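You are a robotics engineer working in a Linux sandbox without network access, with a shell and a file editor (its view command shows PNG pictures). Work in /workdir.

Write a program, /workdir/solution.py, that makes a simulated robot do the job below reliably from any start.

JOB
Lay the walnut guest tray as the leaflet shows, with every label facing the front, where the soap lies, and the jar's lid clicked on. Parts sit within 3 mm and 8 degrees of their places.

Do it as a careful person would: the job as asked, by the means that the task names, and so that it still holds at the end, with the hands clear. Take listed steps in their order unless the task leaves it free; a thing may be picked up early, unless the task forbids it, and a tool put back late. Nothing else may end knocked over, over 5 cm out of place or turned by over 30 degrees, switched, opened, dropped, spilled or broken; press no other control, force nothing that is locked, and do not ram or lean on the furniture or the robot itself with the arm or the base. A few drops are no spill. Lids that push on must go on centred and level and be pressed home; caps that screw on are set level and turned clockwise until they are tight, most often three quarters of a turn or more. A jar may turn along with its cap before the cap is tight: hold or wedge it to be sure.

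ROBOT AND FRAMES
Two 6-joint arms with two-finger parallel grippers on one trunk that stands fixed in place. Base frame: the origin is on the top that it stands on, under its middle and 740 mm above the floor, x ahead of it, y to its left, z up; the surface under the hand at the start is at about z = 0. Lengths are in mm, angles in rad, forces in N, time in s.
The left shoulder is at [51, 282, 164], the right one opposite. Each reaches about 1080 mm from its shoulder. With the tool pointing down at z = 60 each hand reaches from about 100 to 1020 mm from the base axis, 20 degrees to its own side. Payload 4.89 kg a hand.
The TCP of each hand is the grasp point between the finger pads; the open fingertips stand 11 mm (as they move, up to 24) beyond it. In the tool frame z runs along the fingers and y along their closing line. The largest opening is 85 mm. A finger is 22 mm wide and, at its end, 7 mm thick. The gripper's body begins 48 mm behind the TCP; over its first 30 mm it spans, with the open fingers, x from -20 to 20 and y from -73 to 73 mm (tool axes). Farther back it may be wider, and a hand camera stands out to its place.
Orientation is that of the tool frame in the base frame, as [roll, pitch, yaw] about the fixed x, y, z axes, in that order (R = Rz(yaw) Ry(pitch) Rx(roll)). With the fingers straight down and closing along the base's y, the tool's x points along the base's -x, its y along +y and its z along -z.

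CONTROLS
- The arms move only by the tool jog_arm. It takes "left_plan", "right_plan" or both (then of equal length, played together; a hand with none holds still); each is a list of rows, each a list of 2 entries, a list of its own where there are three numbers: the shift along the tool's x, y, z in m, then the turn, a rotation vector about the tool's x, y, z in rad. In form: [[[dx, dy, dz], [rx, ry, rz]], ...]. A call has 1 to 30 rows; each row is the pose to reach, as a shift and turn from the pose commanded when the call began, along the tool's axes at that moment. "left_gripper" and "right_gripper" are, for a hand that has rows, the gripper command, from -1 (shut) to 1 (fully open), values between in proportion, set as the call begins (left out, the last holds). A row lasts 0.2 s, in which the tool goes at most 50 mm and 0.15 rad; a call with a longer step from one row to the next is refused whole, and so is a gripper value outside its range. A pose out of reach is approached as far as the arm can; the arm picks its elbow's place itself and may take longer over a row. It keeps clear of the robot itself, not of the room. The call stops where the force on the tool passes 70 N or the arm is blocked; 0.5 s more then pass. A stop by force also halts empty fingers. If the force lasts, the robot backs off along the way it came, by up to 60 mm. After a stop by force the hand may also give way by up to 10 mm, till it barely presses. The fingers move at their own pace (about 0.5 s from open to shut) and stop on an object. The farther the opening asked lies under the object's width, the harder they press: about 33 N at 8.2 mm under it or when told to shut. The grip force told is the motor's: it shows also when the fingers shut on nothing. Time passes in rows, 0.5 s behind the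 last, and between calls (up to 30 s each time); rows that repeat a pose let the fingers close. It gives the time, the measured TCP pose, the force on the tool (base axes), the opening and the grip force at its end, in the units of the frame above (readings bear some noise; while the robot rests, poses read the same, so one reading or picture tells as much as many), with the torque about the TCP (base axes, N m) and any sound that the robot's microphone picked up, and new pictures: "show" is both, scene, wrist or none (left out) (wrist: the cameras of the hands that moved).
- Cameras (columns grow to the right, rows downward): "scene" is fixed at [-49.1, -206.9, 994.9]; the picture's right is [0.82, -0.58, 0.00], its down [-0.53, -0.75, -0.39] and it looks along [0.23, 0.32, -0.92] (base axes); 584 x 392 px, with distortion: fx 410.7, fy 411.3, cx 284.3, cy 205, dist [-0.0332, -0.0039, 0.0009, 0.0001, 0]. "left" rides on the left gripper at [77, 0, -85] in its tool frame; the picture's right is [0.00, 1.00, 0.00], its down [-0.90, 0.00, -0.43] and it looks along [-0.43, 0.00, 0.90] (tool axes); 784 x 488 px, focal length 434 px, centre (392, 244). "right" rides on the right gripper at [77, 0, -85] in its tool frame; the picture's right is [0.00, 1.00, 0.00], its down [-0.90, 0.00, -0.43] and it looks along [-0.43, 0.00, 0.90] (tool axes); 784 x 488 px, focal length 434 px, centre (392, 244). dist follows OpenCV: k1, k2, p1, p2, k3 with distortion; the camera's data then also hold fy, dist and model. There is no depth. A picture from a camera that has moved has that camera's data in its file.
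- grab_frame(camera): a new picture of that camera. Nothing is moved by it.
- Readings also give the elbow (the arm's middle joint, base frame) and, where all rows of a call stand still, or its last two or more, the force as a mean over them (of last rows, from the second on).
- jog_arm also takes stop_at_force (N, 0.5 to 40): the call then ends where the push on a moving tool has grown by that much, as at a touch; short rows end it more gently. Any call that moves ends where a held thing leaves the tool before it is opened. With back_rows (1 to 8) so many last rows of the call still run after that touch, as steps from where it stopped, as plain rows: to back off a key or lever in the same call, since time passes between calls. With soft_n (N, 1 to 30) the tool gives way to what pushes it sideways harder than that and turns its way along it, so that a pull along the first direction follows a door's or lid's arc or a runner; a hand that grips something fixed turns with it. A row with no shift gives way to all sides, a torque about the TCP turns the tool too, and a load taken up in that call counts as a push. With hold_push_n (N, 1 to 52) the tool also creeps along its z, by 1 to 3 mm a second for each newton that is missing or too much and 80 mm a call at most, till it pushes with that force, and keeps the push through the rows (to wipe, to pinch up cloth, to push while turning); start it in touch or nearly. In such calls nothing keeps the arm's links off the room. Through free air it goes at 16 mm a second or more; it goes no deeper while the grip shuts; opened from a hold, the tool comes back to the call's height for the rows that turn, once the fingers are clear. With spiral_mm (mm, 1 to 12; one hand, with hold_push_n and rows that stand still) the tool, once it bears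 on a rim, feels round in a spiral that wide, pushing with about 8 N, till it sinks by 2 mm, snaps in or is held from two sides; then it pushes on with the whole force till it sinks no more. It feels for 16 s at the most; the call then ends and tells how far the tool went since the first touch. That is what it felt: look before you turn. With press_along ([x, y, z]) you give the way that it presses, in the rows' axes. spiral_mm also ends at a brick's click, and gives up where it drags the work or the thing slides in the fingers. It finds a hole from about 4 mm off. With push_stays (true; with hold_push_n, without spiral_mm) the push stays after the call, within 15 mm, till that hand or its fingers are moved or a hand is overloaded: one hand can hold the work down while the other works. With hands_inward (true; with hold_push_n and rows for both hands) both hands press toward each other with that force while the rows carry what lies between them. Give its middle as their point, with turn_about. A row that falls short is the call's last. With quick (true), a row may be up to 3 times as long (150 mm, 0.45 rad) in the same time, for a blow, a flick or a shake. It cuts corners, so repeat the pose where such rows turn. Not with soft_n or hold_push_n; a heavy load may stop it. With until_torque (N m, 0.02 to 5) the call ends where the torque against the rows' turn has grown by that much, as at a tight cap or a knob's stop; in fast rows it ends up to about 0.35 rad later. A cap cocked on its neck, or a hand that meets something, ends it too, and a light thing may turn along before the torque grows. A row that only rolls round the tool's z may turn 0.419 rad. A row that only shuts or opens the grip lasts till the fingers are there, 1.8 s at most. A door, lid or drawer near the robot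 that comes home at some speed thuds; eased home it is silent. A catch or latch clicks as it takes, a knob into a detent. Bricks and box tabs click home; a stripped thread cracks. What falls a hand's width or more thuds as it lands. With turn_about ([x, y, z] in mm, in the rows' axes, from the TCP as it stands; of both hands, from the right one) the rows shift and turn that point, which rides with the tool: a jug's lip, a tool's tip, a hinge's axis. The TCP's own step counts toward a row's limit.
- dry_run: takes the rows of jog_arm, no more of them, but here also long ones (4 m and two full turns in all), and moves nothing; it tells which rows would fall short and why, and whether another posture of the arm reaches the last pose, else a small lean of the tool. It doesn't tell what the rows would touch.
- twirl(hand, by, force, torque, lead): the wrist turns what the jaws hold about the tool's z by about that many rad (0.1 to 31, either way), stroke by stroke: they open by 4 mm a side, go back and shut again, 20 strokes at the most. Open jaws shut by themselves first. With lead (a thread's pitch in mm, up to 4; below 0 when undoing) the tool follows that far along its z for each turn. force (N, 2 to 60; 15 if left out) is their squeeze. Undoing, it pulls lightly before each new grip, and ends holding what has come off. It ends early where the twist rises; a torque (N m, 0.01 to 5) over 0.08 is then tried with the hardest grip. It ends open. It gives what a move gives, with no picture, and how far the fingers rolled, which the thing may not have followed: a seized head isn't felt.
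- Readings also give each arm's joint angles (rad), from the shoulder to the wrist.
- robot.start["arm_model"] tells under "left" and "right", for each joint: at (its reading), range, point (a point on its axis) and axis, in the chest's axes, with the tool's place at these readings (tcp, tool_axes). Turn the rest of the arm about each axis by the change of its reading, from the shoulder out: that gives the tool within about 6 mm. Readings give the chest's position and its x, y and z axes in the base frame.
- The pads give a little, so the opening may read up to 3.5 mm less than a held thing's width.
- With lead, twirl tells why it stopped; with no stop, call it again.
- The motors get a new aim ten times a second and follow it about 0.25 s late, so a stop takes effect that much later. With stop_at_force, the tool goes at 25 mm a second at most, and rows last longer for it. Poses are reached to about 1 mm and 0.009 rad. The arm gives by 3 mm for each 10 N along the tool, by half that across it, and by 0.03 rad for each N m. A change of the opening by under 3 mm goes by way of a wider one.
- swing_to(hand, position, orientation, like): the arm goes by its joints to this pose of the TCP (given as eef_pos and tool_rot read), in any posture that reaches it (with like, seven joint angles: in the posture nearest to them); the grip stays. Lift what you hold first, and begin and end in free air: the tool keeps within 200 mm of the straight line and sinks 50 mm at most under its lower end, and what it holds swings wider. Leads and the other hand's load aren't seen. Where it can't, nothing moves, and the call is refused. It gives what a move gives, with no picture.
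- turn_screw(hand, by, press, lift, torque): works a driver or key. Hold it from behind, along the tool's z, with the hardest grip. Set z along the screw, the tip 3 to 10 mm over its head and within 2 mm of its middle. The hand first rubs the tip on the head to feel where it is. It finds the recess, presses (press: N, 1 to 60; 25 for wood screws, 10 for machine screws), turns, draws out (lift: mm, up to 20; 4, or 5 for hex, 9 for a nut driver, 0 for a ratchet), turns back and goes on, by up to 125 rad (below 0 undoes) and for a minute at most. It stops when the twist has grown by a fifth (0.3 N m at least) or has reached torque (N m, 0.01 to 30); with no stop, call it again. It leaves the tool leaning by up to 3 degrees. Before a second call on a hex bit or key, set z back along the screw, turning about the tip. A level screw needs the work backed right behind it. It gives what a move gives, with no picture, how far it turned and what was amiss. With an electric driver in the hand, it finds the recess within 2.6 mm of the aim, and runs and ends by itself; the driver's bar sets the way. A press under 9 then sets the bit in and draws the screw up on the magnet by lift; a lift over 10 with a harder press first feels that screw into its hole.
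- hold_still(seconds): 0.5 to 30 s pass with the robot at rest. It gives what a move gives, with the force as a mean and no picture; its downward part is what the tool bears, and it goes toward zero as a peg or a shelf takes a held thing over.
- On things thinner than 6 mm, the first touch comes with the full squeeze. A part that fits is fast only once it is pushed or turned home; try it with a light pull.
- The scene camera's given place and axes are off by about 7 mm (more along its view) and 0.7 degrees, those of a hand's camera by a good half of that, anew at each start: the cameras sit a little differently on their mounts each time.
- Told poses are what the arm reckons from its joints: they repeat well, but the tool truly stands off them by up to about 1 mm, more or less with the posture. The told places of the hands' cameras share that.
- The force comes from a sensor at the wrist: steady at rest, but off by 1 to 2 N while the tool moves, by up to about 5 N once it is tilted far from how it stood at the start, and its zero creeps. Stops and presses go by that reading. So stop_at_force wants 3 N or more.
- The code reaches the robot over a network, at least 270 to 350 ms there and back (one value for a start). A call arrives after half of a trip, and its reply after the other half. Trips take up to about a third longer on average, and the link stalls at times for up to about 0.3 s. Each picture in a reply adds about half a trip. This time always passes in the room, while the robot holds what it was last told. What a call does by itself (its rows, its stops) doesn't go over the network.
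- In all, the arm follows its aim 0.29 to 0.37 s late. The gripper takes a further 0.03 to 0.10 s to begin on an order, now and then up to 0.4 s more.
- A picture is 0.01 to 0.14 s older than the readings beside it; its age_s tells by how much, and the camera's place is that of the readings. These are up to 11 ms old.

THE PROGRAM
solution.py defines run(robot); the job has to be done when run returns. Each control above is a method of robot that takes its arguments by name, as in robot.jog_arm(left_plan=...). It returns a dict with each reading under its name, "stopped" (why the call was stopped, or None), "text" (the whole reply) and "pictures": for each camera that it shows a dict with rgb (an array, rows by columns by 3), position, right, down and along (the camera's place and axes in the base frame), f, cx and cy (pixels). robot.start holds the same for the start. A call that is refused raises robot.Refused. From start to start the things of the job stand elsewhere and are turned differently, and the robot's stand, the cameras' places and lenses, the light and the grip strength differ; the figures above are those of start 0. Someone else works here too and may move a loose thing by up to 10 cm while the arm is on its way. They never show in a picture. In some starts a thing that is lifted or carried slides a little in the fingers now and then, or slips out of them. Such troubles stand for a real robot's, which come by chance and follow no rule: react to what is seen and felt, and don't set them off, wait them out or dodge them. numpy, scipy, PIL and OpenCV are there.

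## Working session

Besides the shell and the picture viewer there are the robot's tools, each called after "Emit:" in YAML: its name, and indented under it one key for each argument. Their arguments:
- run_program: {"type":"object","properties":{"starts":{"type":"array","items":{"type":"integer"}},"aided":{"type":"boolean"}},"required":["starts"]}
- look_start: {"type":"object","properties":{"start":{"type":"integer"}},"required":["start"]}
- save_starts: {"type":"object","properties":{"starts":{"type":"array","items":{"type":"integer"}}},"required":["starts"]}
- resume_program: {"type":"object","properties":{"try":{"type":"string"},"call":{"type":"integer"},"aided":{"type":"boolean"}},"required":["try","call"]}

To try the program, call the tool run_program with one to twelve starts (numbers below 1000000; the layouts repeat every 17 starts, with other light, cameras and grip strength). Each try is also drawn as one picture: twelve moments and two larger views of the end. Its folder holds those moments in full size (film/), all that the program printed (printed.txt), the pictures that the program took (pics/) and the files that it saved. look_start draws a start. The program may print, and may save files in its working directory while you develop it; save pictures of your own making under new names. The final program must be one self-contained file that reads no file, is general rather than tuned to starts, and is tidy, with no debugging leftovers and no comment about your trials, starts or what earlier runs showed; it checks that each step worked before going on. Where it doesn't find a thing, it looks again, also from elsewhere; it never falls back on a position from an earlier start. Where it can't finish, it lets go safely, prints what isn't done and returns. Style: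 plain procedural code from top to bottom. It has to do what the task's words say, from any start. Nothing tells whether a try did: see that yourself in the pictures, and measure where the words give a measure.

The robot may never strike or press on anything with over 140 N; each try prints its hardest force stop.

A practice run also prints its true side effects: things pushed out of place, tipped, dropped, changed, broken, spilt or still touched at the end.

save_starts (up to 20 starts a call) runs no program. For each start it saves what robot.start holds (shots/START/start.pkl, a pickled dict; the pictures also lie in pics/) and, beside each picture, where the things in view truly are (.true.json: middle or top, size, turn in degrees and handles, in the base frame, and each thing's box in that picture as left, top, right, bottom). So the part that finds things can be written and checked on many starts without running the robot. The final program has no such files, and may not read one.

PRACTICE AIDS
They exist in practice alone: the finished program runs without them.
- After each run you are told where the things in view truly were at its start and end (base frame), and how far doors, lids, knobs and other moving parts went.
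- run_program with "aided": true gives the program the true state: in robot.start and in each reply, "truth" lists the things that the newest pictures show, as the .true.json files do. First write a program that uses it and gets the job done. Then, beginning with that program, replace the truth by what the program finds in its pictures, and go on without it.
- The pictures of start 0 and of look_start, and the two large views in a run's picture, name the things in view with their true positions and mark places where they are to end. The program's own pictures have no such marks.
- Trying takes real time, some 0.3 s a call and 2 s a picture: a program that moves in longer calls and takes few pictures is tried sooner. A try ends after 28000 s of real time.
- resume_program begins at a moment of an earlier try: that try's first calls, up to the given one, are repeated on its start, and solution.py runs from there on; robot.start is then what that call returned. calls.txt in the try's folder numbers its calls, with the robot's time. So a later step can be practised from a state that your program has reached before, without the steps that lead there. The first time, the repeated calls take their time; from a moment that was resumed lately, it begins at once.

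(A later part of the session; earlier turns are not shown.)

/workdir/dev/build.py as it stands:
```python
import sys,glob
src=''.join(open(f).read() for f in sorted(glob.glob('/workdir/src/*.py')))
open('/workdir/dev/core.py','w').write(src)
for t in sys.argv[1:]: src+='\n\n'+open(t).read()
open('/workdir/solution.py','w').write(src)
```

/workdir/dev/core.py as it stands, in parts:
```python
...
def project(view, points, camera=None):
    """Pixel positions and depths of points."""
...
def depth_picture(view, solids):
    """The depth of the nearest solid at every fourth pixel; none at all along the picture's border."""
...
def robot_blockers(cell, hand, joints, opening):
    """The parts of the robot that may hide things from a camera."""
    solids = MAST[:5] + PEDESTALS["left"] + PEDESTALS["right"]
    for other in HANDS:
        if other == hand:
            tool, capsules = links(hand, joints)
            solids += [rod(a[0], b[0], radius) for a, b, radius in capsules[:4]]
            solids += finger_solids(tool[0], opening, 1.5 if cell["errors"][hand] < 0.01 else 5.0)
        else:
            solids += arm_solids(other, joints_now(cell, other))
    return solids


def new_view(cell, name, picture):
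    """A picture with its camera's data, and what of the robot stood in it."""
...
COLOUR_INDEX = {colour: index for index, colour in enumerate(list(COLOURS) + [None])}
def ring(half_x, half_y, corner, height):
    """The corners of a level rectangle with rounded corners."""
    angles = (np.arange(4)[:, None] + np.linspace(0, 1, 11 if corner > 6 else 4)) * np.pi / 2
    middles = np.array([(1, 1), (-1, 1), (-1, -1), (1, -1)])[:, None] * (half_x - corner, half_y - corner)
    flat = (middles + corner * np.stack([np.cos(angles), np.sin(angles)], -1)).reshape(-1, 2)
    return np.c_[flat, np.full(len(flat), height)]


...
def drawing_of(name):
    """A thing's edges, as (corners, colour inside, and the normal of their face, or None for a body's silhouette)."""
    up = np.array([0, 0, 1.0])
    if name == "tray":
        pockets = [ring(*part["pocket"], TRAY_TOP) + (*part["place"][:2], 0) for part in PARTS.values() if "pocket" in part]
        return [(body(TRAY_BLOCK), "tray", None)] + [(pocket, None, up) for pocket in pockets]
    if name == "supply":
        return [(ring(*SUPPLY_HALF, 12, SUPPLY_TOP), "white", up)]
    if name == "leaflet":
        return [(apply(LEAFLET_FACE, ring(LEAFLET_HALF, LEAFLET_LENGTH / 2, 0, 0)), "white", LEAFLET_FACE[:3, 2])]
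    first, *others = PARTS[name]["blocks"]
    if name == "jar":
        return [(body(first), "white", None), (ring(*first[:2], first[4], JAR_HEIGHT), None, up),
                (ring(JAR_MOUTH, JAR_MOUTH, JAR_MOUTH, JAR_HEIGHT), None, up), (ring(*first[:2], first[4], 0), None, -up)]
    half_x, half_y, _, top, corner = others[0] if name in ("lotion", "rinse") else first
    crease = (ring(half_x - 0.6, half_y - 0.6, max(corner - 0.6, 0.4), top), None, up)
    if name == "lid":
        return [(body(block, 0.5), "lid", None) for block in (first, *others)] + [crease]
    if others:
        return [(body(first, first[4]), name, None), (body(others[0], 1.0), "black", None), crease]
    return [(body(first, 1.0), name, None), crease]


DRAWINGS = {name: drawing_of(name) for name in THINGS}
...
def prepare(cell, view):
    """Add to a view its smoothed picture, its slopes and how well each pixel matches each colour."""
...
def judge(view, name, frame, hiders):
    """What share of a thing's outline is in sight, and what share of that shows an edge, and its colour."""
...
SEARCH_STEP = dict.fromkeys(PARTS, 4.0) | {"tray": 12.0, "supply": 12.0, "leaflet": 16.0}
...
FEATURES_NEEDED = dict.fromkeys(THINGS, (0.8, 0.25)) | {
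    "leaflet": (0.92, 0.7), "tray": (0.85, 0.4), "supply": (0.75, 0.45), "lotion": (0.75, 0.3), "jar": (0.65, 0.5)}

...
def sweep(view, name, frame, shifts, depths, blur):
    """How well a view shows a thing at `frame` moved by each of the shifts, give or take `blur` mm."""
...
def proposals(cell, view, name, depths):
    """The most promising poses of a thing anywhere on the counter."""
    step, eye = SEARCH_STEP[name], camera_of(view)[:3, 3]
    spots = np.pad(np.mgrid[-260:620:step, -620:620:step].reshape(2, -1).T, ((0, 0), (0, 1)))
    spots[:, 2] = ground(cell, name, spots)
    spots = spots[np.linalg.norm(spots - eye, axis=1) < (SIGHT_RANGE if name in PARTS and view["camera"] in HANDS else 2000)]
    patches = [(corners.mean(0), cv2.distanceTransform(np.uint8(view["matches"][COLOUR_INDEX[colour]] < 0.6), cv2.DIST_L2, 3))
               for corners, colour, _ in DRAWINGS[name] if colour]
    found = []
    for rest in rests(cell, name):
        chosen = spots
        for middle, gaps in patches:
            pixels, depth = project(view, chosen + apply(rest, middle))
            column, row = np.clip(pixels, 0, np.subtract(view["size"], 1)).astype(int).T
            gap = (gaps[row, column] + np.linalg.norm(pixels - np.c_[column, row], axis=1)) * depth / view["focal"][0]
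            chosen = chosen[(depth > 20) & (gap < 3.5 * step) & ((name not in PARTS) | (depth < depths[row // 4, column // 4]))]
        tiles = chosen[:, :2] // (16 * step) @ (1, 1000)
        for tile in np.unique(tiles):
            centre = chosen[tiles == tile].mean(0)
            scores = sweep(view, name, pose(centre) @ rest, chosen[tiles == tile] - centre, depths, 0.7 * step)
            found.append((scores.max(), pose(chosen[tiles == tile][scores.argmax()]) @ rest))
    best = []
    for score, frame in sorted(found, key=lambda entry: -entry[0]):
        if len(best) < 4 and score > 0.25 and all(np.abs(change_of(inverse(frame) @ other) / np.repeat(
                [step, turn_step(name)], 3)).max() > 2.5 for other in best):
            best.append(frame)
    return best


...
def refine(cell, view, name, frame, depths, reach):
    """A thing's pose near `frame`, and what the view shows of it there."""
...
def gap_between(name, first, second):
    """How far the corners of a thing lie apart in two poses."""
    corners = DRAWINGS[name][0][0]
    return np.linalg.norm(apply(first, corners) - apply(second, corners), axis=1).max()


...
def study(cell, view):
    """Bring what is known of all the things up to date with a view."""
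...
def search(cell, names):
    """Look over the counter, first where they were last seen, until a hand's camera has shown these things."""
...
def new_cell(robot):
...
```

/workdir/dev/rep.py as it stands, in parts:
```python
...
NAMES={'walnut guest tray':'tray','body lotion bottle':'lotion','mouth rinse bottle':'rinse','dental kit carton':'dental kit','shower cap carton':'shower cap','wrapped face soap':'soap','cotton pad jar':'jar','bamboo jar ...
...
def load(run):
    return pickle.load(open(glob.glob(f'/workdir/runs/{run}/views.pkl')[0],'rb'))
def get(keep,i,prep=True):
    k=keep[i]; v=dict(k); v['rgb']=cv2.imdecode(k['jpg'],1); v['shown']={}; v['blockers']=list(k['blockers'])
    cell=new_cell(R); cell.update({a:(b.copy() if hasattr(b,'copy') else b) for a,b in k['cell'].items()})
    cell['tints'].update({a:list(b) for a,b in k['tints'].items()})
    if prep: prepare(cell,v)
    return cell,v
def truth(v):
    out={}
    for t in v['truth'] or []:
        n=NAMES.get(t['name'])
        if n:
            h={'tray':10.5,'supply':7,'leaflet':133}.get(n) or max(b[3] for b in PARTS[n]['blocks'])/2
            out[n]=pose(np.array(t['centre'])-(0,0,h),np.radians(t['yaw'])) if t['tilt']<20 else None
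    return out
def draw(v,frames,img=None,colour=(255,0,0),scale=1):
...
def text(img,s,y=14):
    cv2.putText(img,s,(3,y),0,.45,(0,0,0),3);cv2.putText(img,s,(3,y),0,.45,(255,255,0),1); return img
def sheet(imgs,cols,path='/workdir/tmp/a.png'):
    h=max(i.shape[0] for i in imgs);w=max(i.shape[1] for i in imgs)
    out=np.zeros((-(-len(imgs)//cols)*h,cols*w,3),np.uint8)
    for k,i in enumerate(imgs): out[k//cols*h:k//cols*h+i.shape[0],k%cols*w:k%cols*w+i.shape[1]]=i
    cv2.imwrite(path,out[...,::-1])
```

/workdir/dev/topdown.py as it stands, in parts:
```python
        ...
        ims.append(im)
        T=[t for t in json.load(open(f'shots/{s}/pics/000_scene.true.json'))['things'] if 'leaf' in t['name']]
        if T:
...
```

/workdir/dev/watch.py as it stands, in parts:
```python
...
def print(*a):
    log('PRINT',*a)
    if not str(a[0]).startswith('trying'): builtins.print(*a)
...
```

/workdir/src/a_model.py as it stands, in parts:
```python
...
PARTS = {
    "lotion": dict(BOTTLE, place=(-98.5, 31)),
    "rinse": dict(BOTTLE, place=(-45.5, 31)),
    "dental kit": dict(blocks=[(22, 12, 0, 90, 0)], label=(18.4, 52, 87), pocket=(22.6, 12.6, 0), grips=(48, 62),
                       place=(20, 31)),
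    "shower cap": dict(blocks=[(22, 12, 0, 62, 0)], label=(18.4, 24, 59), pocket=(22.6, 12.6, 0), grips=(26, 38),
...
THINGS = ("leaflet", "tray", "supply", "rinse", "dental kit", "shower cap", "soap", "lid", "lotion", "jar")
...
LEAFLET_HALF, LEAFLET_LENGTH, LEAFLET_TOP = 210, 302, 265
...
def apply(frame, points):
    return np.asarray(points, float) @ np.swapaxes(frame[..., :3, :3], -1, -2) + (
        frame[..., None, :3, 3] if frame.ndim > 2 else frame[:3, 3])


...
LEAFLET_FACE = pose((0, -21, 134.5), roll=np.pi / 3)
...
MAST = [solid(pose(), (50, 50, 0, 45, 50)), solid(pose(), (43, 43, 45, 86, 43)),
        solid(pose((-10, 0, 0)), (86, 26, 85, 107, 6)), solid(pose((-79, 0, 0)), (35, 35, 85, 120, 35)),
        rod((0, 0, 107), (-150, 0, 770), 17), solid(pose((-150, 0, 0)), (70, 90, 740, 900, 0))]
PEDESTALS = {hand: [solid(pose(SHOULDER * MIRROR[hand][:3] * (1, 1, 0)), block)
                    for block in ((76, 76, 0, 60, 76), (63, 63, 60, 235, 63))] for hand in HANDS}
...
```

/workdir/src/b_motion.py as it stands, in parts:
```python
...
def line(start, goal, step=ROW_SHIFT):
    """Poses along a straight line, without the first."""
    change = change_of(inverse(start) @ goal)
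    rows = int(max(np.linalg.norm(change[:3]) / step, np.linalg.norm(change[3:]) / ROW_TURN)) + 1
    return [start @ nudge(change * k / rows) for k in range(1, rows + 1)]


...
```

```bash
cd /workdir; cat > tmp/sc.py <<'E'
import sys,json,time; sys.path.insert(0,'dev')
from rep import *
from multiprocessing import Pool
def one(s):
    st=pickle.load(open(f'shots/{s}/start.pkl','rb'))
    class Rb: start=st
    cell=new_cell(Rb); v=new_view(cell,'scene',st['pictures']['scene']); t=time.process_time()
    study(cell,v)
    tj=[x for c in ('scene','left','right') for x in (lambda j:j['things'] if isinstance(j,dict) else j)(json.load(open(f'shots/{s}/pics/000_{c}.true.json')))]
    T={NAMES[x['name']]:x for x in tj if x['name'] in NAMES}
    o=[]
    for n in THINGS:
        if n in cell['poses']:
            e=np.linalg.norm(cell['poses'][n][:2,3]-T[n]['centre'][:2]) if n in T else -1
            o.append(n[:2]+(f'{e:3.0f}' if e>=0 else '  ?')+('!' if e>cell['doubts'][n] else ' '))
        else: o.append('  '+('  - ' if n in T else '    '))
    return f"{s:3d} {s%17:2d} "+' '.join(o)+f" cpu {time.process_time()-t:.0f} cam {v['told'][:3,3].round()}"
if __name__=='__main__':
    S=sorted(map(int,os.listdir('shots')),key=lambda s:(s%17,s))
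    for r in Pool(2).imap(one,S): print(r)
E
python tmp/sc.py
```

```text
  0  0 le  2  tr  2  su  5  ri  9  de  6  sh  6  so 11  li  4  lo  8  ja  5  cpu 11 cam [ -49. -207.  995.]
 17  0 le 18  tr 16  su  ?  ri 18  de 20  sh 19      -  li 18      -  ja 20  cpu 11 cam [ -52. -168.  971.]
  1  1 le  6  tr  6  su  ?  ri  7  de  7  sh  9      -  li  9      -  ja 10  cpu 12 cam [ -42.  -58. 1070.]
 18  1 le  7  tr 11  su  ?  ri 11  de 11  sh 14      -  li 16      -  ja 16  cpu 11 cam [ -69. -123. 1050.]
  2  2 le  5  tr  4  su  ?  ri  5  de  8  sh  3  so  7  li  5  lo  7  ja  5  cpu 12 cam [-98.   5. 833.]
 19  2 le 16  tr 15  su  ?  ri 13  de 14  sh 11  so 11  li 11      -  ja 12  cpu 13 cam [ -60.   64. 1113.]
  3  3 le  8  tr 10  su  ?  ri  9         sh  9      -  li  8  lo  6  ja 10  cpu 13 cam [-105.   -0.  828.]
 20  3 le 10  tr 10  su  ?  ri 13  de 13  sh 15      -  li 12  lo 10  ja 12  cpu 12 cam [-78.  52. 972.]
  4  4 le 23  tr 26  su 21  ri 25  de 23  sh 25  so 23  li 24      -  ja 23  cpu 12 cam [ -41. -139. 1110.]
 21  4     -  tr 13  su  ?  ri 20  de  9  sh 13  so  9  li 11      -      -  cpu 12 cam [-97. -21. 837.]
  5  5 le 16      -  su  ?         de 19  sh 18  so 16  li 19  lo 19  ja119! cpu 12 cam [-162.  121. 1094.]
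 22  5 le  4  tr  4  su  3         de  4  sh  7  so  1  li  4      -  ja  4  cpu 12 cam [-105.   15.  829.]
  6  6 le  8  tr  5  su  ?  ri  7  de  6  sh  5      -  li  3      -  ja  3  cpu 12 cam [ -28. -113. 1024.]
 23  6 le  8  tr  5  su  ?  ri 10  de  9  sh  9      -  li  7      -  ja  9  cpu 12 cam [ -49. -168. 1038.]
  7  7 le 12  tr 14  su 12  ri 13  de 13  sh 13  so 12  li 13  lo 12  ja 13  cpu 11 cam [ -42.  -76. 1031.]
 24  7 le 12  tr 13  su  ?  ri 13      -  sh 13  so 13  li 12  lo 13      -  cpu 11 cam [ -84.  -24. 1016.]
  8  8 le  7  tr  3  su  ?  ri  4  de  6  sh  7      -  li  4  lo  3  ja  5  cpu 12 cam [-106.  -10.  828.]
 25  8     -  tr 17  su  ?  ri 13  de 14  sh 14      -  li 16      -      -  cpu 12 cam [ -47.  -12. 1007.]
  9  9 le 10  tr 10  su  ?  ri  9  de  7  sh 10      -  li  8  lo  8  ja  6  cpu 12 cam [-97.  -9. 834.]
 26  9 le 10  tr 10  su 12  ri 13  de 13  sh 11  so 15  li 13  lo 16      -  cpu 9 cam [  20. -217. 1002.]
 10 10 le  5  tr  5  su  ?  ri  5  de  3  sh  6  so  4  li  5  lo  3      -  cpu 11 cam [ -19. -147. 1010.]
 27 10 le  6  tr  5  su  5  ri  4  de  5  sh  5  so  5  li  6      -  ja 11  cpu 11 cam [ -15.  -49. 1015.]
 11 11 le 17  tr 16  su 19  ri 15  de 17  sh 21  so 20  li 18  lo 17  ja 21  cpu 12 cam [-104.    7.  828.]
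 28 11 le 16  tr 16  su 14  ri 12  de 17  sh 17  so 16  li 15      -  ja 16  cpu 11 cam [-103.   23.  833.]
 12 12        tr 14  su  ?  ri 15  de 13  sh 17  so 14  li 14      -      -  cpu 10 cam [ 518.    6. 1076.]
 29 12 le  ?  tr 11  su  ?  ri  7  de  9  sh  1  so  5  li  7      -  ja  5  cpu 12 cam [ 424.   47. 1086.]
 46 12        tr  6  su  ?  ri  5  de 11  sh  6  so 10  li  6  lo  6      -  cpu 11 cam [617. 477. 886.]
 63 12 le  ?  tr 13  su  ?  ri 15  de 15  sh 16  so 15  li 14      -  ja 14  cpu 13 cam [ 607.  208. 1349.]
 80 12        tr 19  su  ?  ri 23  de 21  sh 27  so 22  li 25      -      -  cpu 13 cam [ 594.   -8. 1347.]
 97 12        tr 11  su  ?  ri 11  de 12  sh 12  so 11  li 11      -      -  cpu 11 cam [ 428.   72. 1005.]
 13 13 le  3  tr  6  su  ?  ri 12  de  9  sh  6  so 11  li  7      -  ja  9  cpu 11 cam [-102.    1.  830.]
 30 13 le  7  tr  6  su  ?  ri  5  de  7  sh  5  so  7  li  6         ja  6  cpu 13 cam [-117.  119. 1062.]
 14 14 le  6  tr  6  su  ?      -  de  2  sh  9  so  7  li  5      -  ja  8  cpu 10 cam [-94.  16. 838.]
 31 14 le  8  tr  9  su  ?  ri  9  de  8  sh  8      -  li  8      -  ja  8  cpu 12 cam [-104.   14.  830.]
 15 15 le 15  tr 19  su  ?  ri 20  de 19  sh 21         li 15      -  ja 20  cpu 10 cam [-106.  -11.  828.]
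 32 15 le 14      -  su 12  ri 19  de 18  sh 20             -  lo 14      -  cpu 11 cam [-325. -513.  627.]
 16 16 le  8  tr  5  su  ?  ri  6  de  6  sh 10         li  7      -      -  cpu 10 cam [-103.    3.  829.]
```

```bash
cd /workdir; cat > tmp/sc2.py <<'E'
import sys,json,time; sys.path.insert(0,'dev')
from rep import *
def shot(s):
    st=pickle.load(open(f'shots/{s}/start.pkl','rb'))
    class Rb: start=st
    cell=new_cell(Rb); v=new_view(cell,'scene',st['pictures']['scene']); prepare(cell,v)
    v['truth']=[x for c in ('scene','left','right') for x in (lambda j:j['things'] if isinstance(j,dict) else j)(json.load(open(f'shots/{s}/pics/000_{c}.true.json')))]
    return cell,v
if __name__=='__main__':
  imgs=[]
  for s,n in [(s,'leaflet') for s in (21,25,12,46,80,97)]+[(5,'tray'),(32,'tray')]:
    cell,v=shot(s); f=truth(v).get(n)
    if f is None: f=truth(load('015_start12')[13])[n]
    depths=depth_picture(v,v['blockers'])
    r=refine(cell,v,n,f,depths,45); st=SEARCH_STEP[n]
    sh=np.pad(np.mgrid[-1:2,-1:2].reshape(2,-1).T*st/2,((0,0),(0,1)))
    print(s,np.array(judge(v,n,r['fitted'],[])),r['shown'],sweep(v,n,r['frame'],sh,depths,.7*st),[round(sweep(v,n,p,np.zeros((1,3)),depths,.7*st)[0],2) for p in proposals(cell,v,n,depths)])
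    m=v['matches'][COLOUR_INDEX['white' if n=='leaflet' else n]]
    imgs+=[cv2.resize(x,(350,235),interpolation=cv2.INTER_AREA) for x in (draw(v,{n:r['fitted']},scale=3),np.dstack([np.uint8(m*255)]*3))]
  sheet(imgs,4)
E
python tmp/sc2.py
```

```text
21 [1.   0.73 0.91] False [0.95 1.04 1.08 0.96 1.05 1.1  0.96 0.94 1.05] [np.float64(1.04), np.float64(0.95), np.float64(0.88), np.float64(0.86)]
25 [0.81 0.91 0.91] False [1.11 1.08 1.08 1.12 1.1  1.09 1.09 1.09 1.06] [np.float64(1.1), np.float64(1.01), np.float64(0.97), np.float64(0.96)]
12 [0.63 0.98 0.8 ] True [0.84 0.82 0.96 0.87 0.86 1.   0.86 0.89 1.  ] [np.float64(0.0), np.float64(0.99), np.float64(0.96), np.float64(0.95)]
46 [0.51 0.92 0.67] False [0.67 0.65 0.61 0.66 0.67 0.64 0.58 0.66 0.64] [np.float64(0.93), np.float64(0.89), np.float64(0.84), np.float64(0.86)]
80 [0.81 1.   0.88] True [0.9  0.88 0.99 0.91 0.88 0.99 0.86 0.91 1.  ] [np.float64(1.05), np.float64(0.99), np.float64(0.97), np.float64(0.96)]
97 [0.65 1.   0.77] True [0.89 0.89 1.   0.88 0.88 0.98 0.84 0.84 0.96] [np.float64(1.07), np.float64(0.98), np.float64(0.96), np.float64(0.99)]
5 [0.94 0.77 0.7 ] False [0.89 0.92 0.93 0.92 0.93 0.95 0.83 0.89 0.91] [np.float64(0.91), np.float64(0.89), np.float64(0.75), np.float64(0.73)]
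32 [0.11 0.94 0.66] False [0.27 0.34 0.36 0.27 0.32 0.36 0.23 0.33 0.38] [np.float64(0.61), np.float64(0.6), np.float64(0.59), np.float64(0.57)]
```

View /workdir/tmp/a.png

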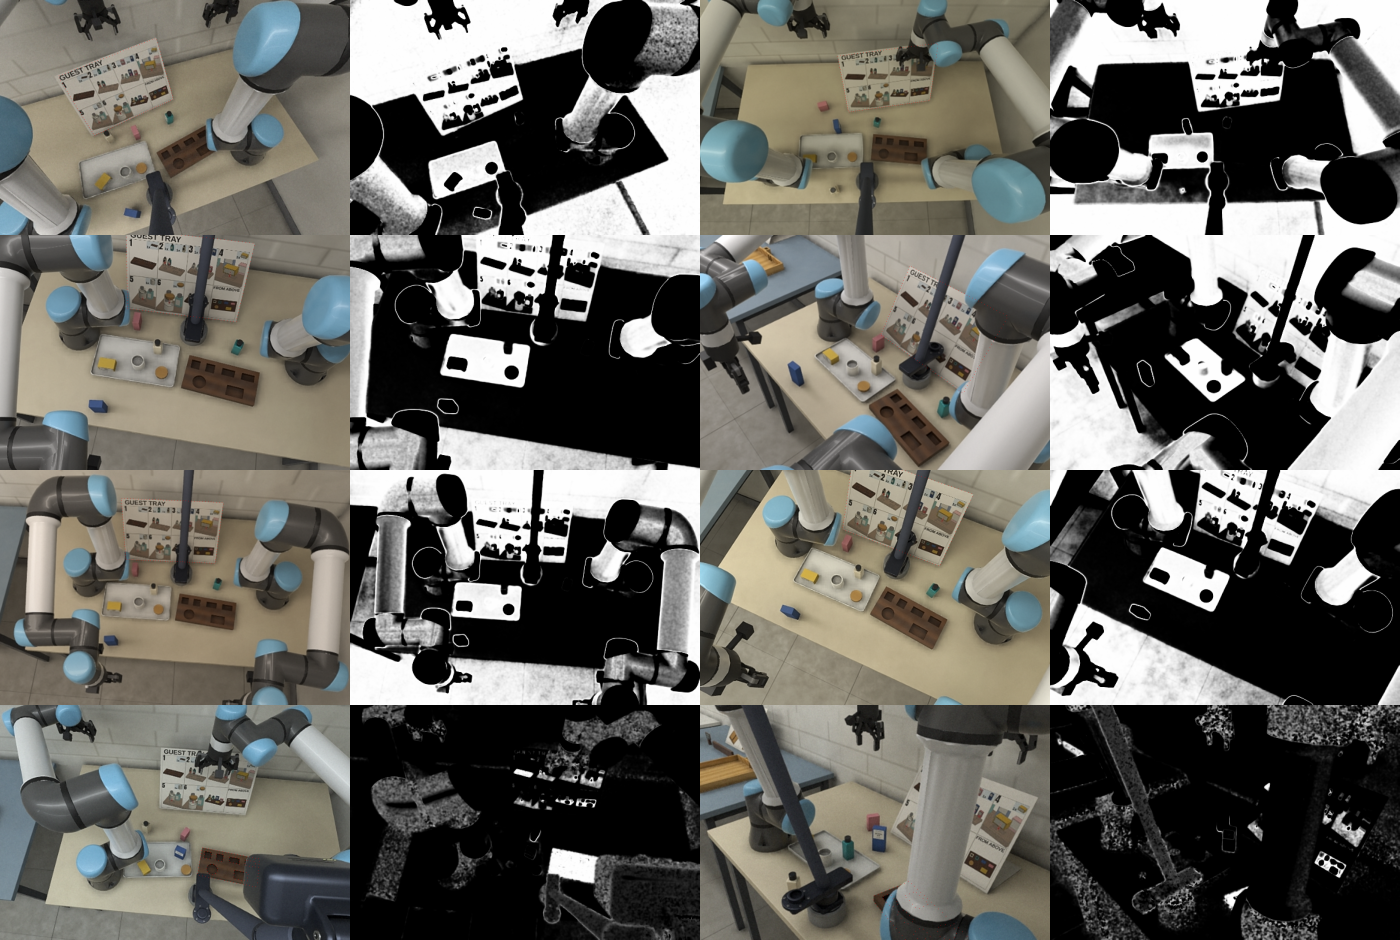

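```bash
cd /workdir; cat > tmp/t3.py <<'E'
import sys; sys.path.insert(0,'dev')
from rep import *
n='leaflet'; best=[]
for s in (0,1,2,4,6,9):
  st=pickle.load(open(f'shots/{s}/start.pkl','rb'))
  class Rb: start=st
  import json
  tj=json.load(open(f'shots/{s}/pics/000_scene.true.json'))
  f=truth(dict(truth=tj['things'] if isinstance(tj,dict) else tj))[n]
  for cam in ('left','right','scene'):
    cell=new_cell(Rb); v=new_view(cell,cam,st['pictures'][cam]); prepare(cell,v)
    r=refine(cell,v,n,f,depth_picture(v,v['blockers']),20)
    j=judge(v,n,r['fitted'],[]); best.append((j[0]*j[1]+(cam!='scene')*.3,s,cam,v,r['fitted']))
best.sort(key=lambda b:-b[0]); imgs=[]
for sc,s,cam,v,f in best[:2]:
    print(sc,s,cam)
    y,x=np.mgrid[151:-151:-1/3,-210:210:1/3]
    p=project(v,apply(f@LEAFLET_FACE,np.dstack([x,y,0*x]).reshape(-1,3)))[0].reshape(*x.shape,2)
    im=cv2.remap(v['rgb'],p.astype(np.float32),None,cv2.INTER_CUBIC)
    for gx in range(-200,201,20): cv2.line(im,(3*(gx+210),0),(3*(gx+210),906),(0,120,255),1); cv2.putText(im,str(gx),(3*(gx+210),900),0,.4,(255,0,0))
    for gy in range(-140,141,20): cv2.line(im,(0,3*(151-gy)),(1260,3*(151-gy)),(0,120,255),1); cv2.putText(im,str(gy),(0,3*(151-gy)),0,.4,(255,0,0))
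    imgs.append(im)
sheet(imgs[:1],1)
E
python tmp/t3.py
```

```text
1.0 1 scene
0.9687500149011612 9 scene
```

View /workdir/tmp/a.png

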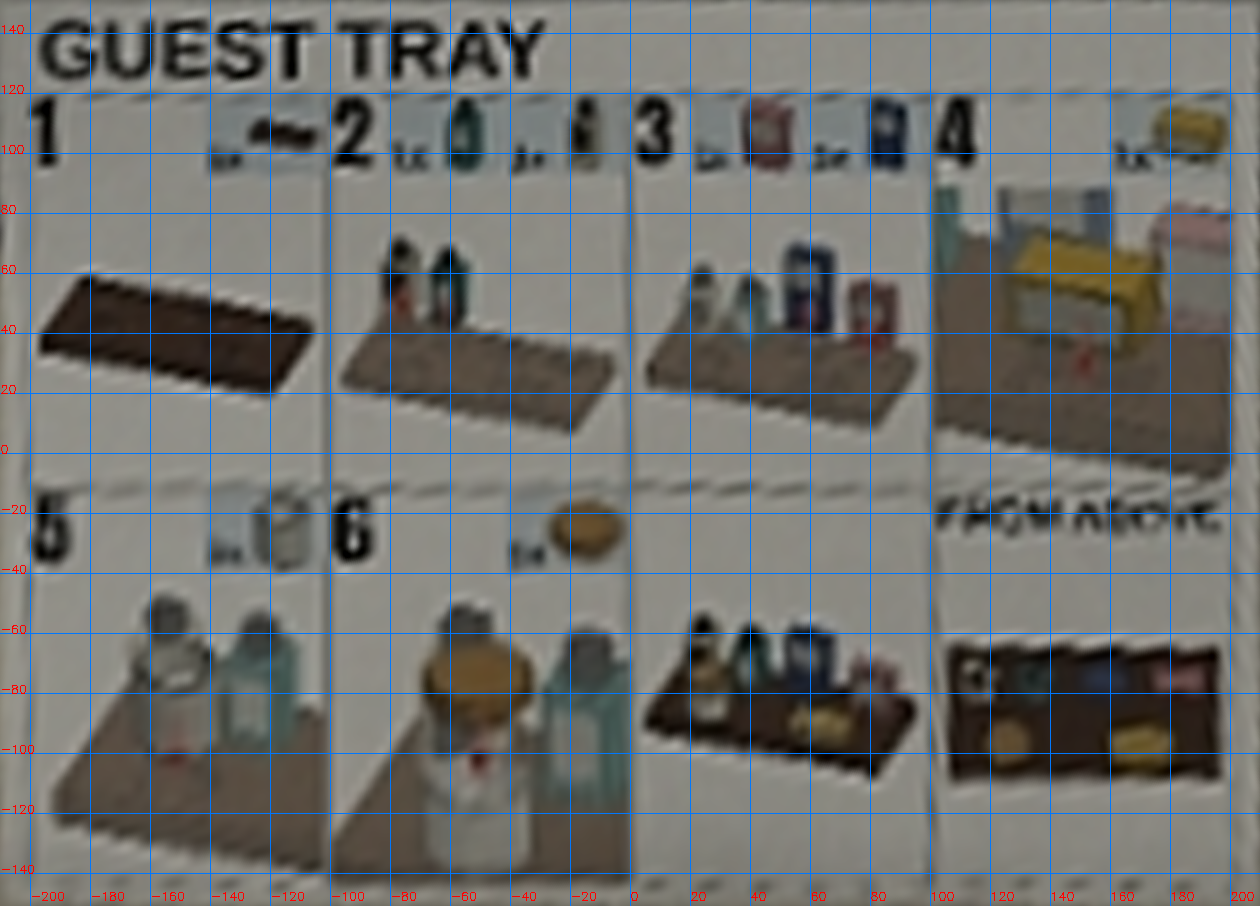

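```bash
cd /workdir; cat > dev/ed.py <<'E'
import glob
def sub(a,b,count=1):
    hits=[f for f in sorted(glob.glob('/workdir/src/*.py')) if a in open(f).read()]
    n=sum(open(f).read().count(a) for f in hits)
    assert n==count or (count==0 and n>0),(n,a[:80])
    for f in hits:
        s=open(f).read(); open(f,'w').write(s.replace(a,b))
def func(name,text):
    """replace a whole top-level function"""
    import re
    for f in sorted(glob.glob('/workdir/src/*.py')):
        s=open(f).read(); m=re.search(r'^def %s\(.*?(?=\n\n\n\S|\n*\Z)'%name,s,re.S|re.M)
        if m:
            if text.strip(): s=s[:m.start()]+text.strip('\n')+s[m.end():]
            else: s=s[:m.start()].rstrip('\n')+s[m.end():]
            open(f,'w').write(s); return
    raise KeyError(name)
E
python - <<'E'
import sys; sys.path.insert(0,'dev')
from ed import *
sub('''        return [(apply(LEAFLET_FACE, ring(LEAFLET_HALF, LEAFLET_LENGTH / 2, 0, 0)), "white", LEAFLET_FACE[:3, 2])]
''','''        slanted = np.array([(0, 0, 0), (77, -16, 0), (92, 10, 0), (15, 25, 0)])
        printed_trays = [slanted + (-197, 34, 0), slanted + (-96, 23, 0), slanted + (5, 24, 0), ring(45, 22, 0, 0) + (151, -87, 0)]
        return [(apply(LEAFLET_FACE, corners), colour, LEAFLET_FACE[:3, 2]) for corners, colour in zip(
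            [ring(LEAFLET_HALF, LEAFLET_LENGTH / 2, 0, 0)] + printed_trays, ["white"] + ["tray"] * 4)]
''')
sub('''               for corners, colour, _ in DRAWINGS[name] if colour]
''','''               for corners, colour, _ in DRAWINGS[name] if colour]
''')
sub('''            chosen = chosen[(depth > 20) & (gap < 3.5 * step) & ((name not in PARTS) | (depth < depths[row // 4, column // 4]))]
''','''            near, hidden = gap < 3.5 * step, depth > depths[row // 4, column // 4]
            chosen = chosen[(depth > 20) & (near & ~hidden if name in PARTS else near | hidden & (middle is not patches[0][0]))]
''')
sub('solids = MAST[:5] + PEDESTALS','solids = MAST + PEDESTALS')
E
python dev/build.py dev/watch.py; cat > tmp/sc3.py <<'E'
import sys; sys.path[:0]=['dev','tmp']
from sc2 import *
from multiprocessing import Pool
def one(s):
    n='leaflet'; cell,v=shot(s); f=truth(v).get(n)
    if f is None: f=truth(load('015_start12')[13])[n]
    depths=depth_picture(v,v['blockers']); t=time.process_time(); o=[]
    for p in proposals(cell,v,n,depths):
        r=refine(cell,v,n,p,depths,19); o.append(f"{gap_between(n,f,r['frame']):4.0f} {np.array(judge(v,n,r['fitted'],[]))}")
    return f'{s:3d} {time.process_time()-t:.1f} '+' '.join(o[:3])
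if __name__=='__main__':
    S=sorted(map(int,os.listdir('shots')),key=lambda s:(s%17,s))
    for r in Pool(2).imap(one,S): print(r)
E
python tmp/sc3.py
```

```text
  0 1.4    3 [0.96 0.96 0.8 ]  484 [1.   0.42 0.4 ]  461 [0.99 0.37 0.49]
 17 1.4   18 [0.94 0.97 0.78]   74 [0.94 0.48 0.57]  454 [1.   0.36 0.57]
  1 1.4    6 [1.   0.99 0.8 ]  456 [1.   0.39 0.44]  474 [1.   0.41 0.38]
 18 1.6   10 [1.   0.98 0.77]   91 [1.   0.37 0.55]  485 [1.   0.4  0.46]
  2 1.4    6 [0.97 0.98 0.8 ]  528 [1.   0.32 0.33]  576 [1.   0.29 0.22]
 19 1.9   17 [0.96 0.99 0.77]  515 [1.   0.38 0.3 ]   19 [0.94 0.57 0.52]
  3 1.2    9 [0.96 0.98 0.75]  621 [0.73 0.3  0.2 ]  181 [1.   0.39 0.41]
 20 2.0   11 [1.   0.99 0.79]  523 [1.   0.37 0.38]  760 [0.66 0.35 0.33]
  4 1.8   25 [0.88 0.99 0.77]   52 [0.82 0.42 0.5 ]  450 [0.88 0.4  0.51]
 21 1.6   22 [1.   0.75 0.77]  117 [1.   0.38 0.57]   74 [1.   0.45 0.57]
  5 2.0   18 [0.82 0.98 0.77]   76 [0.72 0.42 0.53]   43 [0.81 0.35 0.52]
 22 1.4    7 [0.93 0.96 0.7 ]  408 [0. 0. 0.]   66 [0.81 0.38 0.53]
  6 1.9    9 [0.96 1.   0.79]  485 [0.96 0.36 0.32]  560 [1.   0.37 0.28]
 23 2.1   10 [0.78 0.99 0.75]  462 [0.99 0.41 0.37]  476 [1.   0.41 0.39]
  7 1.6   14 [0.8  1.   0.79]  499 [1.   0.42 0.53]  542 [1.   0.47 0.34]
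 24 1.9   12 [1.   0.99 0.79]   47 [1.   0.35 0.56]  121 [0.91 0.39 0.51]
  8 1.2   11 [1.   0.97 0.73]  546 [0.96 0.29 0.16]   54 [1.   0.42 0.51]
 25 1.5   19 [0.88 0.97 0.73]  542 [1.   0.31 0.4 ]   70 [0.81 0.42 0.59]
  9 1.3   11 [0.98 0.99 0.79]   45 [0.97 0.57 0.57]  496 [0. 0. 0.]
 26 1.2   10 [0.94 0.96 0.81]  101 [0.88 0.36 0.49]  460 [0. 0. 0.]
 10 1.4    5 [1.   0.99 0.77]  487 [1.   0.44 0.51]   30 [0.97 0.46 0.54]
 27 1.4    7 [0.9  0.99 0.77]  103 [0.85 0.37 0.51]   83 [0.81 0.47 0.65]
 11 1.3   17 [0.96 0.98 0.81]   53 [0.96 0.35 0.49]   88 [0.97 0.4  0.54]
 28 1.2   19 [0.96 0.97 0.76]  113 [1.   0.43 0.5 ]   88 [0.98 0.31 0.53]
 12 2.2   17 [0.74 0.95 0.72]  446 [0.58 0.37 0.36]  445 [0.89 0.4  0.32]
 29 2.2   11 [0.74 0.95 0.66]  444 [0.89 0.44 0.33]  555 [0.94 0.34 0.2 ]
 46 2.3  586 [0.62 0.37 0.32]    5 [0.61 0.93 0.66]  296 [0.91 0.3  0.45]
 63 2.3   14 [0.89 0.99 0.68]  449 [0.96 0.41 0.37]  121 [0.9  0.43 0.49]
 80 2.4   25 [0.85 0.98 0.76]   42 [0.86 0.46 0.59]  689 [0.75 0.36 0.22]
 97 1.8   12 [0.75 0.98 0.67]  630 [0.49 0.39 0.52]  463 [0.66 0.5  0.36]
 13 1.2    7 [1.   0.98 0.79]   56 [1.   0.38 0.56]  102 [0.97 0.38 0.55]
 30 2.5    7 [1.   0.99 0.76]   86 [0.95 0.36 0.48]   70 [1.   0.42 0.5 ]
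 14 1.6    6 [1.   0.99 0.78]  563 [0. 0. 0.]  165 [0.99 0.36 0.4 ]
 31 1.6   10 [1.   0.99 0.8 ]  549 [0. 0. 0.]  177 [0.97 0.36 0.44]
 15 1.2   17 [0.86 0.97 0.74]  119 [0.86 0.49 0.47]   47 [0.88 0.47 0.53]
 32 1.8  624 [0.34 0.22 0.13]  870 [1.   0.61 0.06]   17 [0.46 1.   0.94]
 16 1.1    9 [0.97 0.97 0.75]   33 [0.94 0.53 0.61]  437 [0.88 0.34 0.23]
```

```bash
cd /workdir; python - <<'E'
import sys; sys.path.insert(0,'dev')
from ed import *
sub('"leaflet": (0.92, 0.7)','"leaflet": (0.7, 0.55)')
E
python dev/build.py dev/watch.py
```

```text
(no output)
```

Emit:
run_program:
  starts: [0,12]
  aided: true

```text
start 0: the program ran to its end; ended at 27543 s after 19883 calls; force stops 0; side effects: none; picture: runs/018_start0/film.png
truly, at the start (base frame, mm): walnut guest tray middle [152.0, -145.0, 11.0], turned -83.0 degrees; body lotion bottle middle [300.0, 330.0, 41.0], turned 166.0 degrees; mouth rinse bottle middle [315.0, -14.0, 41.0], turned -77.0 degrees; dental kit carton middle [-41.0, 235.0, 45.0], turned -16.0 degrees; shower cap carton middle [285.0, 152.0, 31.0], turned -109.0 degrees; wrapped face soap middle [124.0, 285.0, 19.0], turned -90.0 degrees; cotton pad jar middle [126.0, 180.0, 27.0], turned -90.0 degrees; bamboo jar lid middle [127.0, 74.0, 13.0], turned 79.0 degrees; guest tray leaflet middle [481.0, 19.0, 133.0], turned -92.0 degrees; white supply tray middle [160.0, 190.0, 7.0], turned -90.0 degrees
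truly, at the end (base frame, mm): walnut guest tray middle [152.0, -145.0, 11.0], turned -83.0 degrees; body lotion bottle middle [300.0, 330.0, 41.0], turned 166.0 degrees; mouth rinse bottle middle [315.0, -14.0, 41.0], turned -77.0 degrees; dental kit carton middle [-41.0, 235.0, 45.0], turned -16.0 degrees; shower cap carton middle [285.0, 152.0, 31.0], turned -109.0 degrees; wrapped face soap middle [124.0, 285.0, 19.0], turned -90.0 degrees; cotton pad jar middle [126.0, 180.0, 27.0], turned -90.0 degrees; bamboo jar lid middle [127.0, 74.0, 13.0], turned 79.0 degrees
Not done: the lotion is not in its place; the rinse is not in its place; the dental kit is not in its place; the shower cap is not in its place; the soap is not in its place; the jar is not in its place; the lid is not in its place; the lid is not clicked on

start 12: the program ran to its end; ended at 769 s after 343 calls; force stops 0; side effects: none; picture: runs/018_start12/film.png
truly, at the start (base frame, mm): walnut guest tray middle [168.0, 119.0, 11.0], turned 84.0 degrees; body lotion bottle middle [90.0, -117.0, 45.0], turned 2.0 degrees; mouth rinse bottle middle [43.0, 164.0, 41.0], turned -16.0 degrees; dental kit carton middle [334.0, -273.0, 45.0], turned -83.0 degrees; shower cap carton middle [-3.0, -211.0, 31.0], turned 0.0 degrees; wrapped face soap middle [176.0, -285.0, 19.0], turned 90.0 degrees; cotton pad jar middle [155.0, -177.0, 27.0], turned 87.0 degrees; bamboo jar lid middle [174.0, -90.0, 13.0], turned 90.0 degrees
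truly, at the end (base frame, mm): walnut guest tray middle [167.0, 118.0, 11.0], turned 84.0 degrees; body lotion bottle middle [126.0, 23.0, 47.0], turned 84.0 degrees; mouth rinse bottle middle [131.0, 76.0, 47.0], turned 84.0 degrees; dental kit carton middle [138.0, 141.0, 51.0], turned 84.0 degrees; shower cap carton middle [146.0, 210.0, 37.0], turned 84.0 degrees; wrapped face soap middle [203.0, 170.0, 21.0], turned 84.0 degrees; cotton pad jar middle [188.0, 44.0, 29.0], turned -13.0 degrees; bamboo jar lid middle [188.0, 44.0, 54.0], turned 16.0 degrees
The guest tray is laid.
```

```bash
cd /workdir; du -sh runs/018_*; cut -c1-170 runs/018_start0/log.txt | head -50; grep PRINT runs/018_start0/log.txt | cut -c1-100 | sort | uniq -c
```

```text
30M	runs/018_start0
77M	runs/018_start12
      view 0  s ['survey'] letrsurideshsoliloja +leaflet[482.  20.   0.] +tray[ 152. -143.    0.] +supply[163. 194.  -0.] +rinse[322.  -8.   0.] +dental kit[-39. 240.   0
      view 1  s ['survey'] letrsurideshsoli
      view 2  l ['survey'] letrsurishsoli
      view 3  l ['survey'] letrsurishsoliloja
      view 4  r ['survey'] surideshsoliloja
 survey ->  | call 14 clock 38.7 cpu 12
      view 5  r ['calibrate'] 
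      view 6  r ['calibrate'] 
      view 7  r ['calibrate'] 
      view 8  r ['calibrate'] 
      view 9  r ['calibrate'] tr
      view 10  r ['calibrate'] trsh
      view 11  r ['calibrate'] 
 calibrate right tray -> False | call 37 clock 95.6 cpu 9
      view 12  r ['calibrate'] sushsoli
      view 13  r ['calibrate'] susolija
      view 14  r ['calibrate'] sushsoli
      view 15  r ['calibrate'] sushsoliloja
      mount [-0.79  5.47  3.29  0.35  0.09  1.45] miss [0.32 1.47 2.47 1.35]
      view 16  r ['calibrate'] sushli
      mount [-2.41  2.06  4.49 -0.14  0.27  0.22] miss [0.62 1.06 0.82 1.18]
      view 16 again r ['calibrate'] sushsolija
      view 16 again r ['calibrate'] susolijash
      view 16 again r ['calibrate'] sushsoliloja
      view 16 again r ['calibrate'] sushlija
 calibrate right supply -> True | call 57 clock 157.9 cpu 17
  ! 60 171.9 ["left hand out of reach, approached as far as the arm can: row 10 (row 10: the arm would meet the robot's body; short by 11.0 mm and 0.017 rad)"]
  ! 61 173.3 ["left hand out of reach, approached as far as the arm can: row 2 (row 2: the arm would meet the robot's body; short by 2.0 mm and 0.105 rad)"]
  ! 62 174.5 ["left hand out of reach, approached as far as the arm can: row 1 (row 1: the arm would meet the robot's body; short by 1.0 mm and 0.052 rad)"]
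  ! 63 175.7 ["left hand out of reach, approached as far as the arm can: row 1 (row 1: the arm would meet the robot's body; short by 1.0 mm and 0.052 rad)"]
  ! 65 179.0 ["left hand out of reach, approached as far as the arm can: row 1 (row 1: the arm would meet the robot's body; short by 7.0 mm and 0.052 rad)"]
  ! 67 182.3 ["left hand out of reach, approached as far as the arm can: row 1 (row 1: the arm would meet the robot's body; short by 7.0 mm and 0.052 rad)"]
  ! 69 188.9 ["left hand out of reach, approached as far as the arm can: row 4 (row 4: the arm would meet the robot's body; short by 2.0 mm and 0.175 rad)"]
 calibrate left tray -> False | call 69 clock 188.9 cpu 1
  ! 70 190.9 ['left hand out of reach, approached as far as the arm can: row 4 (row 4: joint 2 at its end (1 is at the shoulder); short by 5.0 mm and 0.035 rad)']
  ! 71 192.1 ['left hand out of reach, approached as far as the arm can: row 1 (row 1: joint 2 at its end (1 is at the shoulder); short by 4.0 mm and 0.035 rad)']
  ! 72 193.2 ['left hand out of reach, approached as far as the arm can: row 1 (row 1: joint 2 at its end (1 is at the shoulder); short by 4.0 mm and 0.035 rad)']
  ! 73 194.4 ['left hand out of reach, approached as far as the arm can: row 1 (row 1: joint 2 at its end (1 is at the shoulder); short by 3.0 mm and 0.035 rad)']
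  ! 74 195.5 ['left hand out of reach, approached as far as the arm can: row 1 (row 1: joint 2 at its end (1 is at the shoulder); short by 6.0 mm and 0.035 rad)']
  ! 75 196.7 ['left hand out of reach, approached as far as the arm can: row 1 (row 1: joint 2 at its end (1 is at the shoulder); short by 9.0 mm and 0.052 rad)']
  ! 76 197.8 ['left hand out of reach, approached as far as the arm can: row 1 (row 1: joint 2 at its end (1 is at the shoulder); short by 7.0 mm and 0.035 rad)']
  ! 77 199.2 ['left hand out of reach, approached as far as the arm can: row 2 (row 2: joint 2 at its end (1 is at the shoulder); short by 7.0 mm and 0.122 rad)']
 calibrate left supply -> False | call 77 clock 199.2 cpu 1
  ! 78 202.9 ['left hand out of reach, approached as far as the arm can: row 5 (row 5: the arm would meet the other arm; short by 11.0 mm and 0.017 rad)']
  ! 79 204.1 ['left hand out of reach, approached as far as the arm can: row 1 (row 1: the arm would meet the other arm; short by 16.0 mm and 0.017 rad)']
  ! 80 205.3 ['left hand out of reach, approached as far as the arm can: row 1 (row 1: the arm would meet the other arm; short by 16.0 mm and 0.017 rad)']
  ! 81 206.4 ['left hand out of reach, approached as far as the arm can: row 1 (row 1: the arm would meet the other arm; short by 16.0 mm and 0.017 rad)']
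  ! 82 207.5 ['left hand out of reach, approached as far as the arm can: row 1 (row 1: the arm would meet the other arm; short by 16.0 mm and 0.017 rad)']
  ! 83 208.7 ['left hand out of reach, approached as far as the arm can: row 1 (row 1: the arm would meet the other arm; short by 16.0 mm and 0.017 rad)']
  ! 84 209.8 ['left hand out of reach, approached as far as the arm can: row 1 (row 1: the arm would meet the other arm; short by 16.0 mm and 0.017 rad)']
      1 PRINT Not done: the lotion is not in its place; the rinse is not in its place; the dental kit is not
      2 PRINT trying again: row 1 steps farther than a row can; nothing moved
     30 PRINT trying again: the dental kit does not show clearly
     30 PRINT trying again: the jar does not show clearly
     28 PRINT trying again: the lotion does not show clearly
     30 PRINT trying again: the rinse does not show clearly
     30 PRINT trying again: the shower cap does not show clearly
     30 PRINT trying again: the soap does not show clearly
```

```bash
cd /workdir; cut -c1-170 runs/018_start12/log.txt | head -130
```

```text
      view 0  s ['survey'] letrsurideshsolija +leaflet[-161.  -41.    0.] +tray[173. 132.   0.] +supply[ 143. -177.   -0.] +rinse[ 51. 177.   0.] +dental kit[ 337. -261. 
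      view 1  s ['survey'] letrsurideshsolija
      view 2  r ['survey'] trsuridesolija
      view 3  r ['survey'] trsudeshsoliloja +lotion[  87. -115.    4.]
      view 4  r ['survey'] sudeshsolija
 survey ->  | call 14 clock 42.9 cpu 15
      view 5  l ['calibrate'] tr
      view 6  l ['calibrate'] tr
      view 7  l ['calibrate'] trrililo
      view 8  l ['calibrate'] trri
      mount [-0.73 -3.83 -0.93  0.14  0.17  0.63] miss [0.4  0.19 0.4  0.26]
      view 8 again l ['calibrate'] trri
      view 8 again l ['calibrate'] tr
      view 8 again l ['calibrate'] trrililo
      view 8 again l ['calibrate'] trri
 calibrate left tray -> True | call 28 clock 83.5 cpu 5
      view 9  r ['calibrate'] trrililo
      view 10  r ['calibrate'] trrili
      view 11  r ['calibrate'] trrili
      view 12  r ['calibrate'] trrililo
      mount [-0.61  1.01 -4.81  0.04  0.17  0.39] miss [0.14 0.16 0.11 0.19]
      view 12 again r ['calibrate'] trrililo
      view 12 again r ['calibrate'] trrililo
      view 12 again r ['calibrate'] trrililo
      view 12 again r ['calibrate'] trrililo
 calibrate right tray -> True | call 41 clock 108.1 cpu 3
      view 13  s [] letrsurishliloja
      mount [-1.75 -1.12 -1.72  0.37 -0.49 -0.19] miss [0.2]
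      view 13 again s [] letrsurishliloja
      view 14  l ['examine'] trsushliloja
      view 15  l ['examine'] sushsoja
      view 16  l ['examine'] trsusoliloja
 examine lotion ->  | call 56 clock 147.5 cpu 4
 plan_move lotion -> ('left', 0.77, 'tilt', 0.0, '') | call 56 clock 147.5 cpu 0
      view 17  l ['take'] sushsoliloja
      view 18  l ['take'] sulilo
 take lotion ->  | call 69 clock 174.4 cpu 1
      view 19  l ['put_in_place'] lotrsulija held[-1.9  0.4  5.4]
      view 20  l ['put_in_place'] lo held[-0.   0.1 -0.2]
 put_in_place left ->  | call 82 clock 199.7 cpu 1
      view 21  l [] trlija
 confirm ->  | call 84 clock 201.1 cpu 0
      view 22  r ['examine'] ri
      view 23  r ['examine'] ri
 examine rinse ->  | call 94 clock 232.8 cpu 5
 plan_move rinse -> ('right', 0.87, 'tilt', 0.0, '') | call 94 clock 232.8 cpu 0
      view 24  r ['take'] trri
      view 25  r ['take'] 
 take rinse ->  | call 106 clock 258.4 cpu 1
      view 26  r ['put_in_place'] ritr held[ 0.2 -0.9  3.2]
      view 27  r ['put_in_place'] ri held[ 0.1 -0.  -0.1]
 put_in_place right ->  | call 119 clock 283.8 cpu 1
      view 28  r [] tr
 confirm ->  | call 121 clock 285.2 cpu 0
      view 29  r ['examine'] de
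      view 30  r ['examine'] deja
 examine dental kit ->  | call 127 clock 300.4 cpu 3
 plan_move dental kit -> ('right', 0.83, 'tilt', 0.0, '') | call 127 clock 300.4 cpu 0
      view 31  r ['take'] deso
      view 32  r ['take'] so
 take dental kit ->  | call 140 clock 324.7 cpu 1
      view 33  r ['put_in_place'] detr held[-0.  -1.1 -0.5]
      view 34  r ['put_in_place'] de held[-0.  -0.   0.5]
 put_in_place right ->  | call 154 clock 353.3 cpu 1
      view 35  r [] tr
 confirm ->  | call 156 clock 354.6 cpu 0
      view 36  r ['examine'] shsolija
      view 37  r ['examine'] shja
 examine shower cap ->  | call 165 clock 381.4 cpu 4
 plan_move shower cap -> ('left', 0.98, 'tilt', 0.3, '') | call 165 clock 381.4 cpu 0
      view 38  l ['take'] sush
      view 39  l ['take'] sh
 take shower cap ->  | call 181 clock 420.7 cpu 1
      view 40  l ['put_in_place'] sh held[-0.4  0.1  2.8]
      view 41  l ['put_in_place'] sh held[ 0.1 -0.2 -0.6]
  ! 193 446.5 ['the left tool went since the first touch: [0.4, 0.0, -13.6]', 'stopped in row 2 (left hand): it sank and bears again, or is held from two sides; the comma
  SPIRAL 3
 put_in_place left ->  | call 195 clock 450.4 cpu 1
      view 42  l [] 
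 confirm ->  | call 197 clock 451.7 cpu 0
      view 43  l ['examine'] susoja
      view 44  l ['examine'] susoja
 examine soap ->  | call 203 clock 466.4 cpu 3
 plan_move soap -> ('left', 1.15, 'tilt', 0.0, '') | call 203 clock 466.4 cpu 0
      view 45  l ['take'] susoja
      view 46  l ['take'] susoja
 take soap ->  | call 216 clock 492.2 cpu 1
      view 47  l ['put_in_place'] sotr held[ 0.8 -0.4  4.8]
      view 48  l ['put_in_place'] so held[ 0.6 -0.1 -0.5]
 put_in_place left ->  | call 229 clock 518.7 cpu 1
      view 49  l [] tr
 confirm ->  | call 231 clock 520.1 cpu 0
      view 50  l ['examine'] suli
      view 51  l ['examine'] sulija
      view 52  l ['examine'] sulija
 examine jar ->  | call 241 clock 543.8 cpu 3
 plan_move jar -> ('left', 0.74, 'tilt', 0.0, '') | call 241 clock 543.8 cpu 1
      view 53  l ['take'] sulija
      view 54  l ['take'] lija
 take jar ->  | call 254 clock 569.7 cpu 1
      view 55  l ['put_in_place'] jasuli held[ 0.1 -0.3  1.7]
      view 56  l ['put_in_place'] ja held[ 0.1 -0.1 -0.3]
 put_in_place left ->  | call 267 clock 595.6 cpu 1
      view 57  l [] trli
 confirm ->  | call 269 clock 596.9 cpu 0
      view 58  l ['examine'] su
      view 59  l ['examine'] suli
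      view 60  l ['examine'] su
      view 61  l ['examine'] suli
 examine lid ->  | call 283 clock 628.5 cpu 4
 plan_move lid -> ('left', 1.24, 'tilt', 0.0, '') | call 283 clock 628.5 cpu 0
      view 62  l ['take'] suli
      view 63  l ['take'] li
 take lid ->  | call 297 clock 656.8 cpu 1
      view 64  l ['put_in_place'] litrsu held[ 0.7  0.6 -0.2]
      view 65  l ['put_in_place'] li held[-0.2 -0.2  0.1]
 put_in_place left ->  | call 310 clock 680.8 cpu 1
      view 66  l [] 
 confirm ->  | call 312 clock 682.1 cpu 0
  ! 316 694.0 ['heard: snap']
 press_lid ->  | call 318 clock 697.4 cpu 0
      view 67  l ['confirm'] trsu
      inplace jar None
      view 68  l ['confirm'] trsu
      inplace jar None
      view 69  l ['confirm'] su
      inplace jar None
      view 70  l ['confirm'] su
      inplace jar None
      view 71  r ['confirm'] su
```

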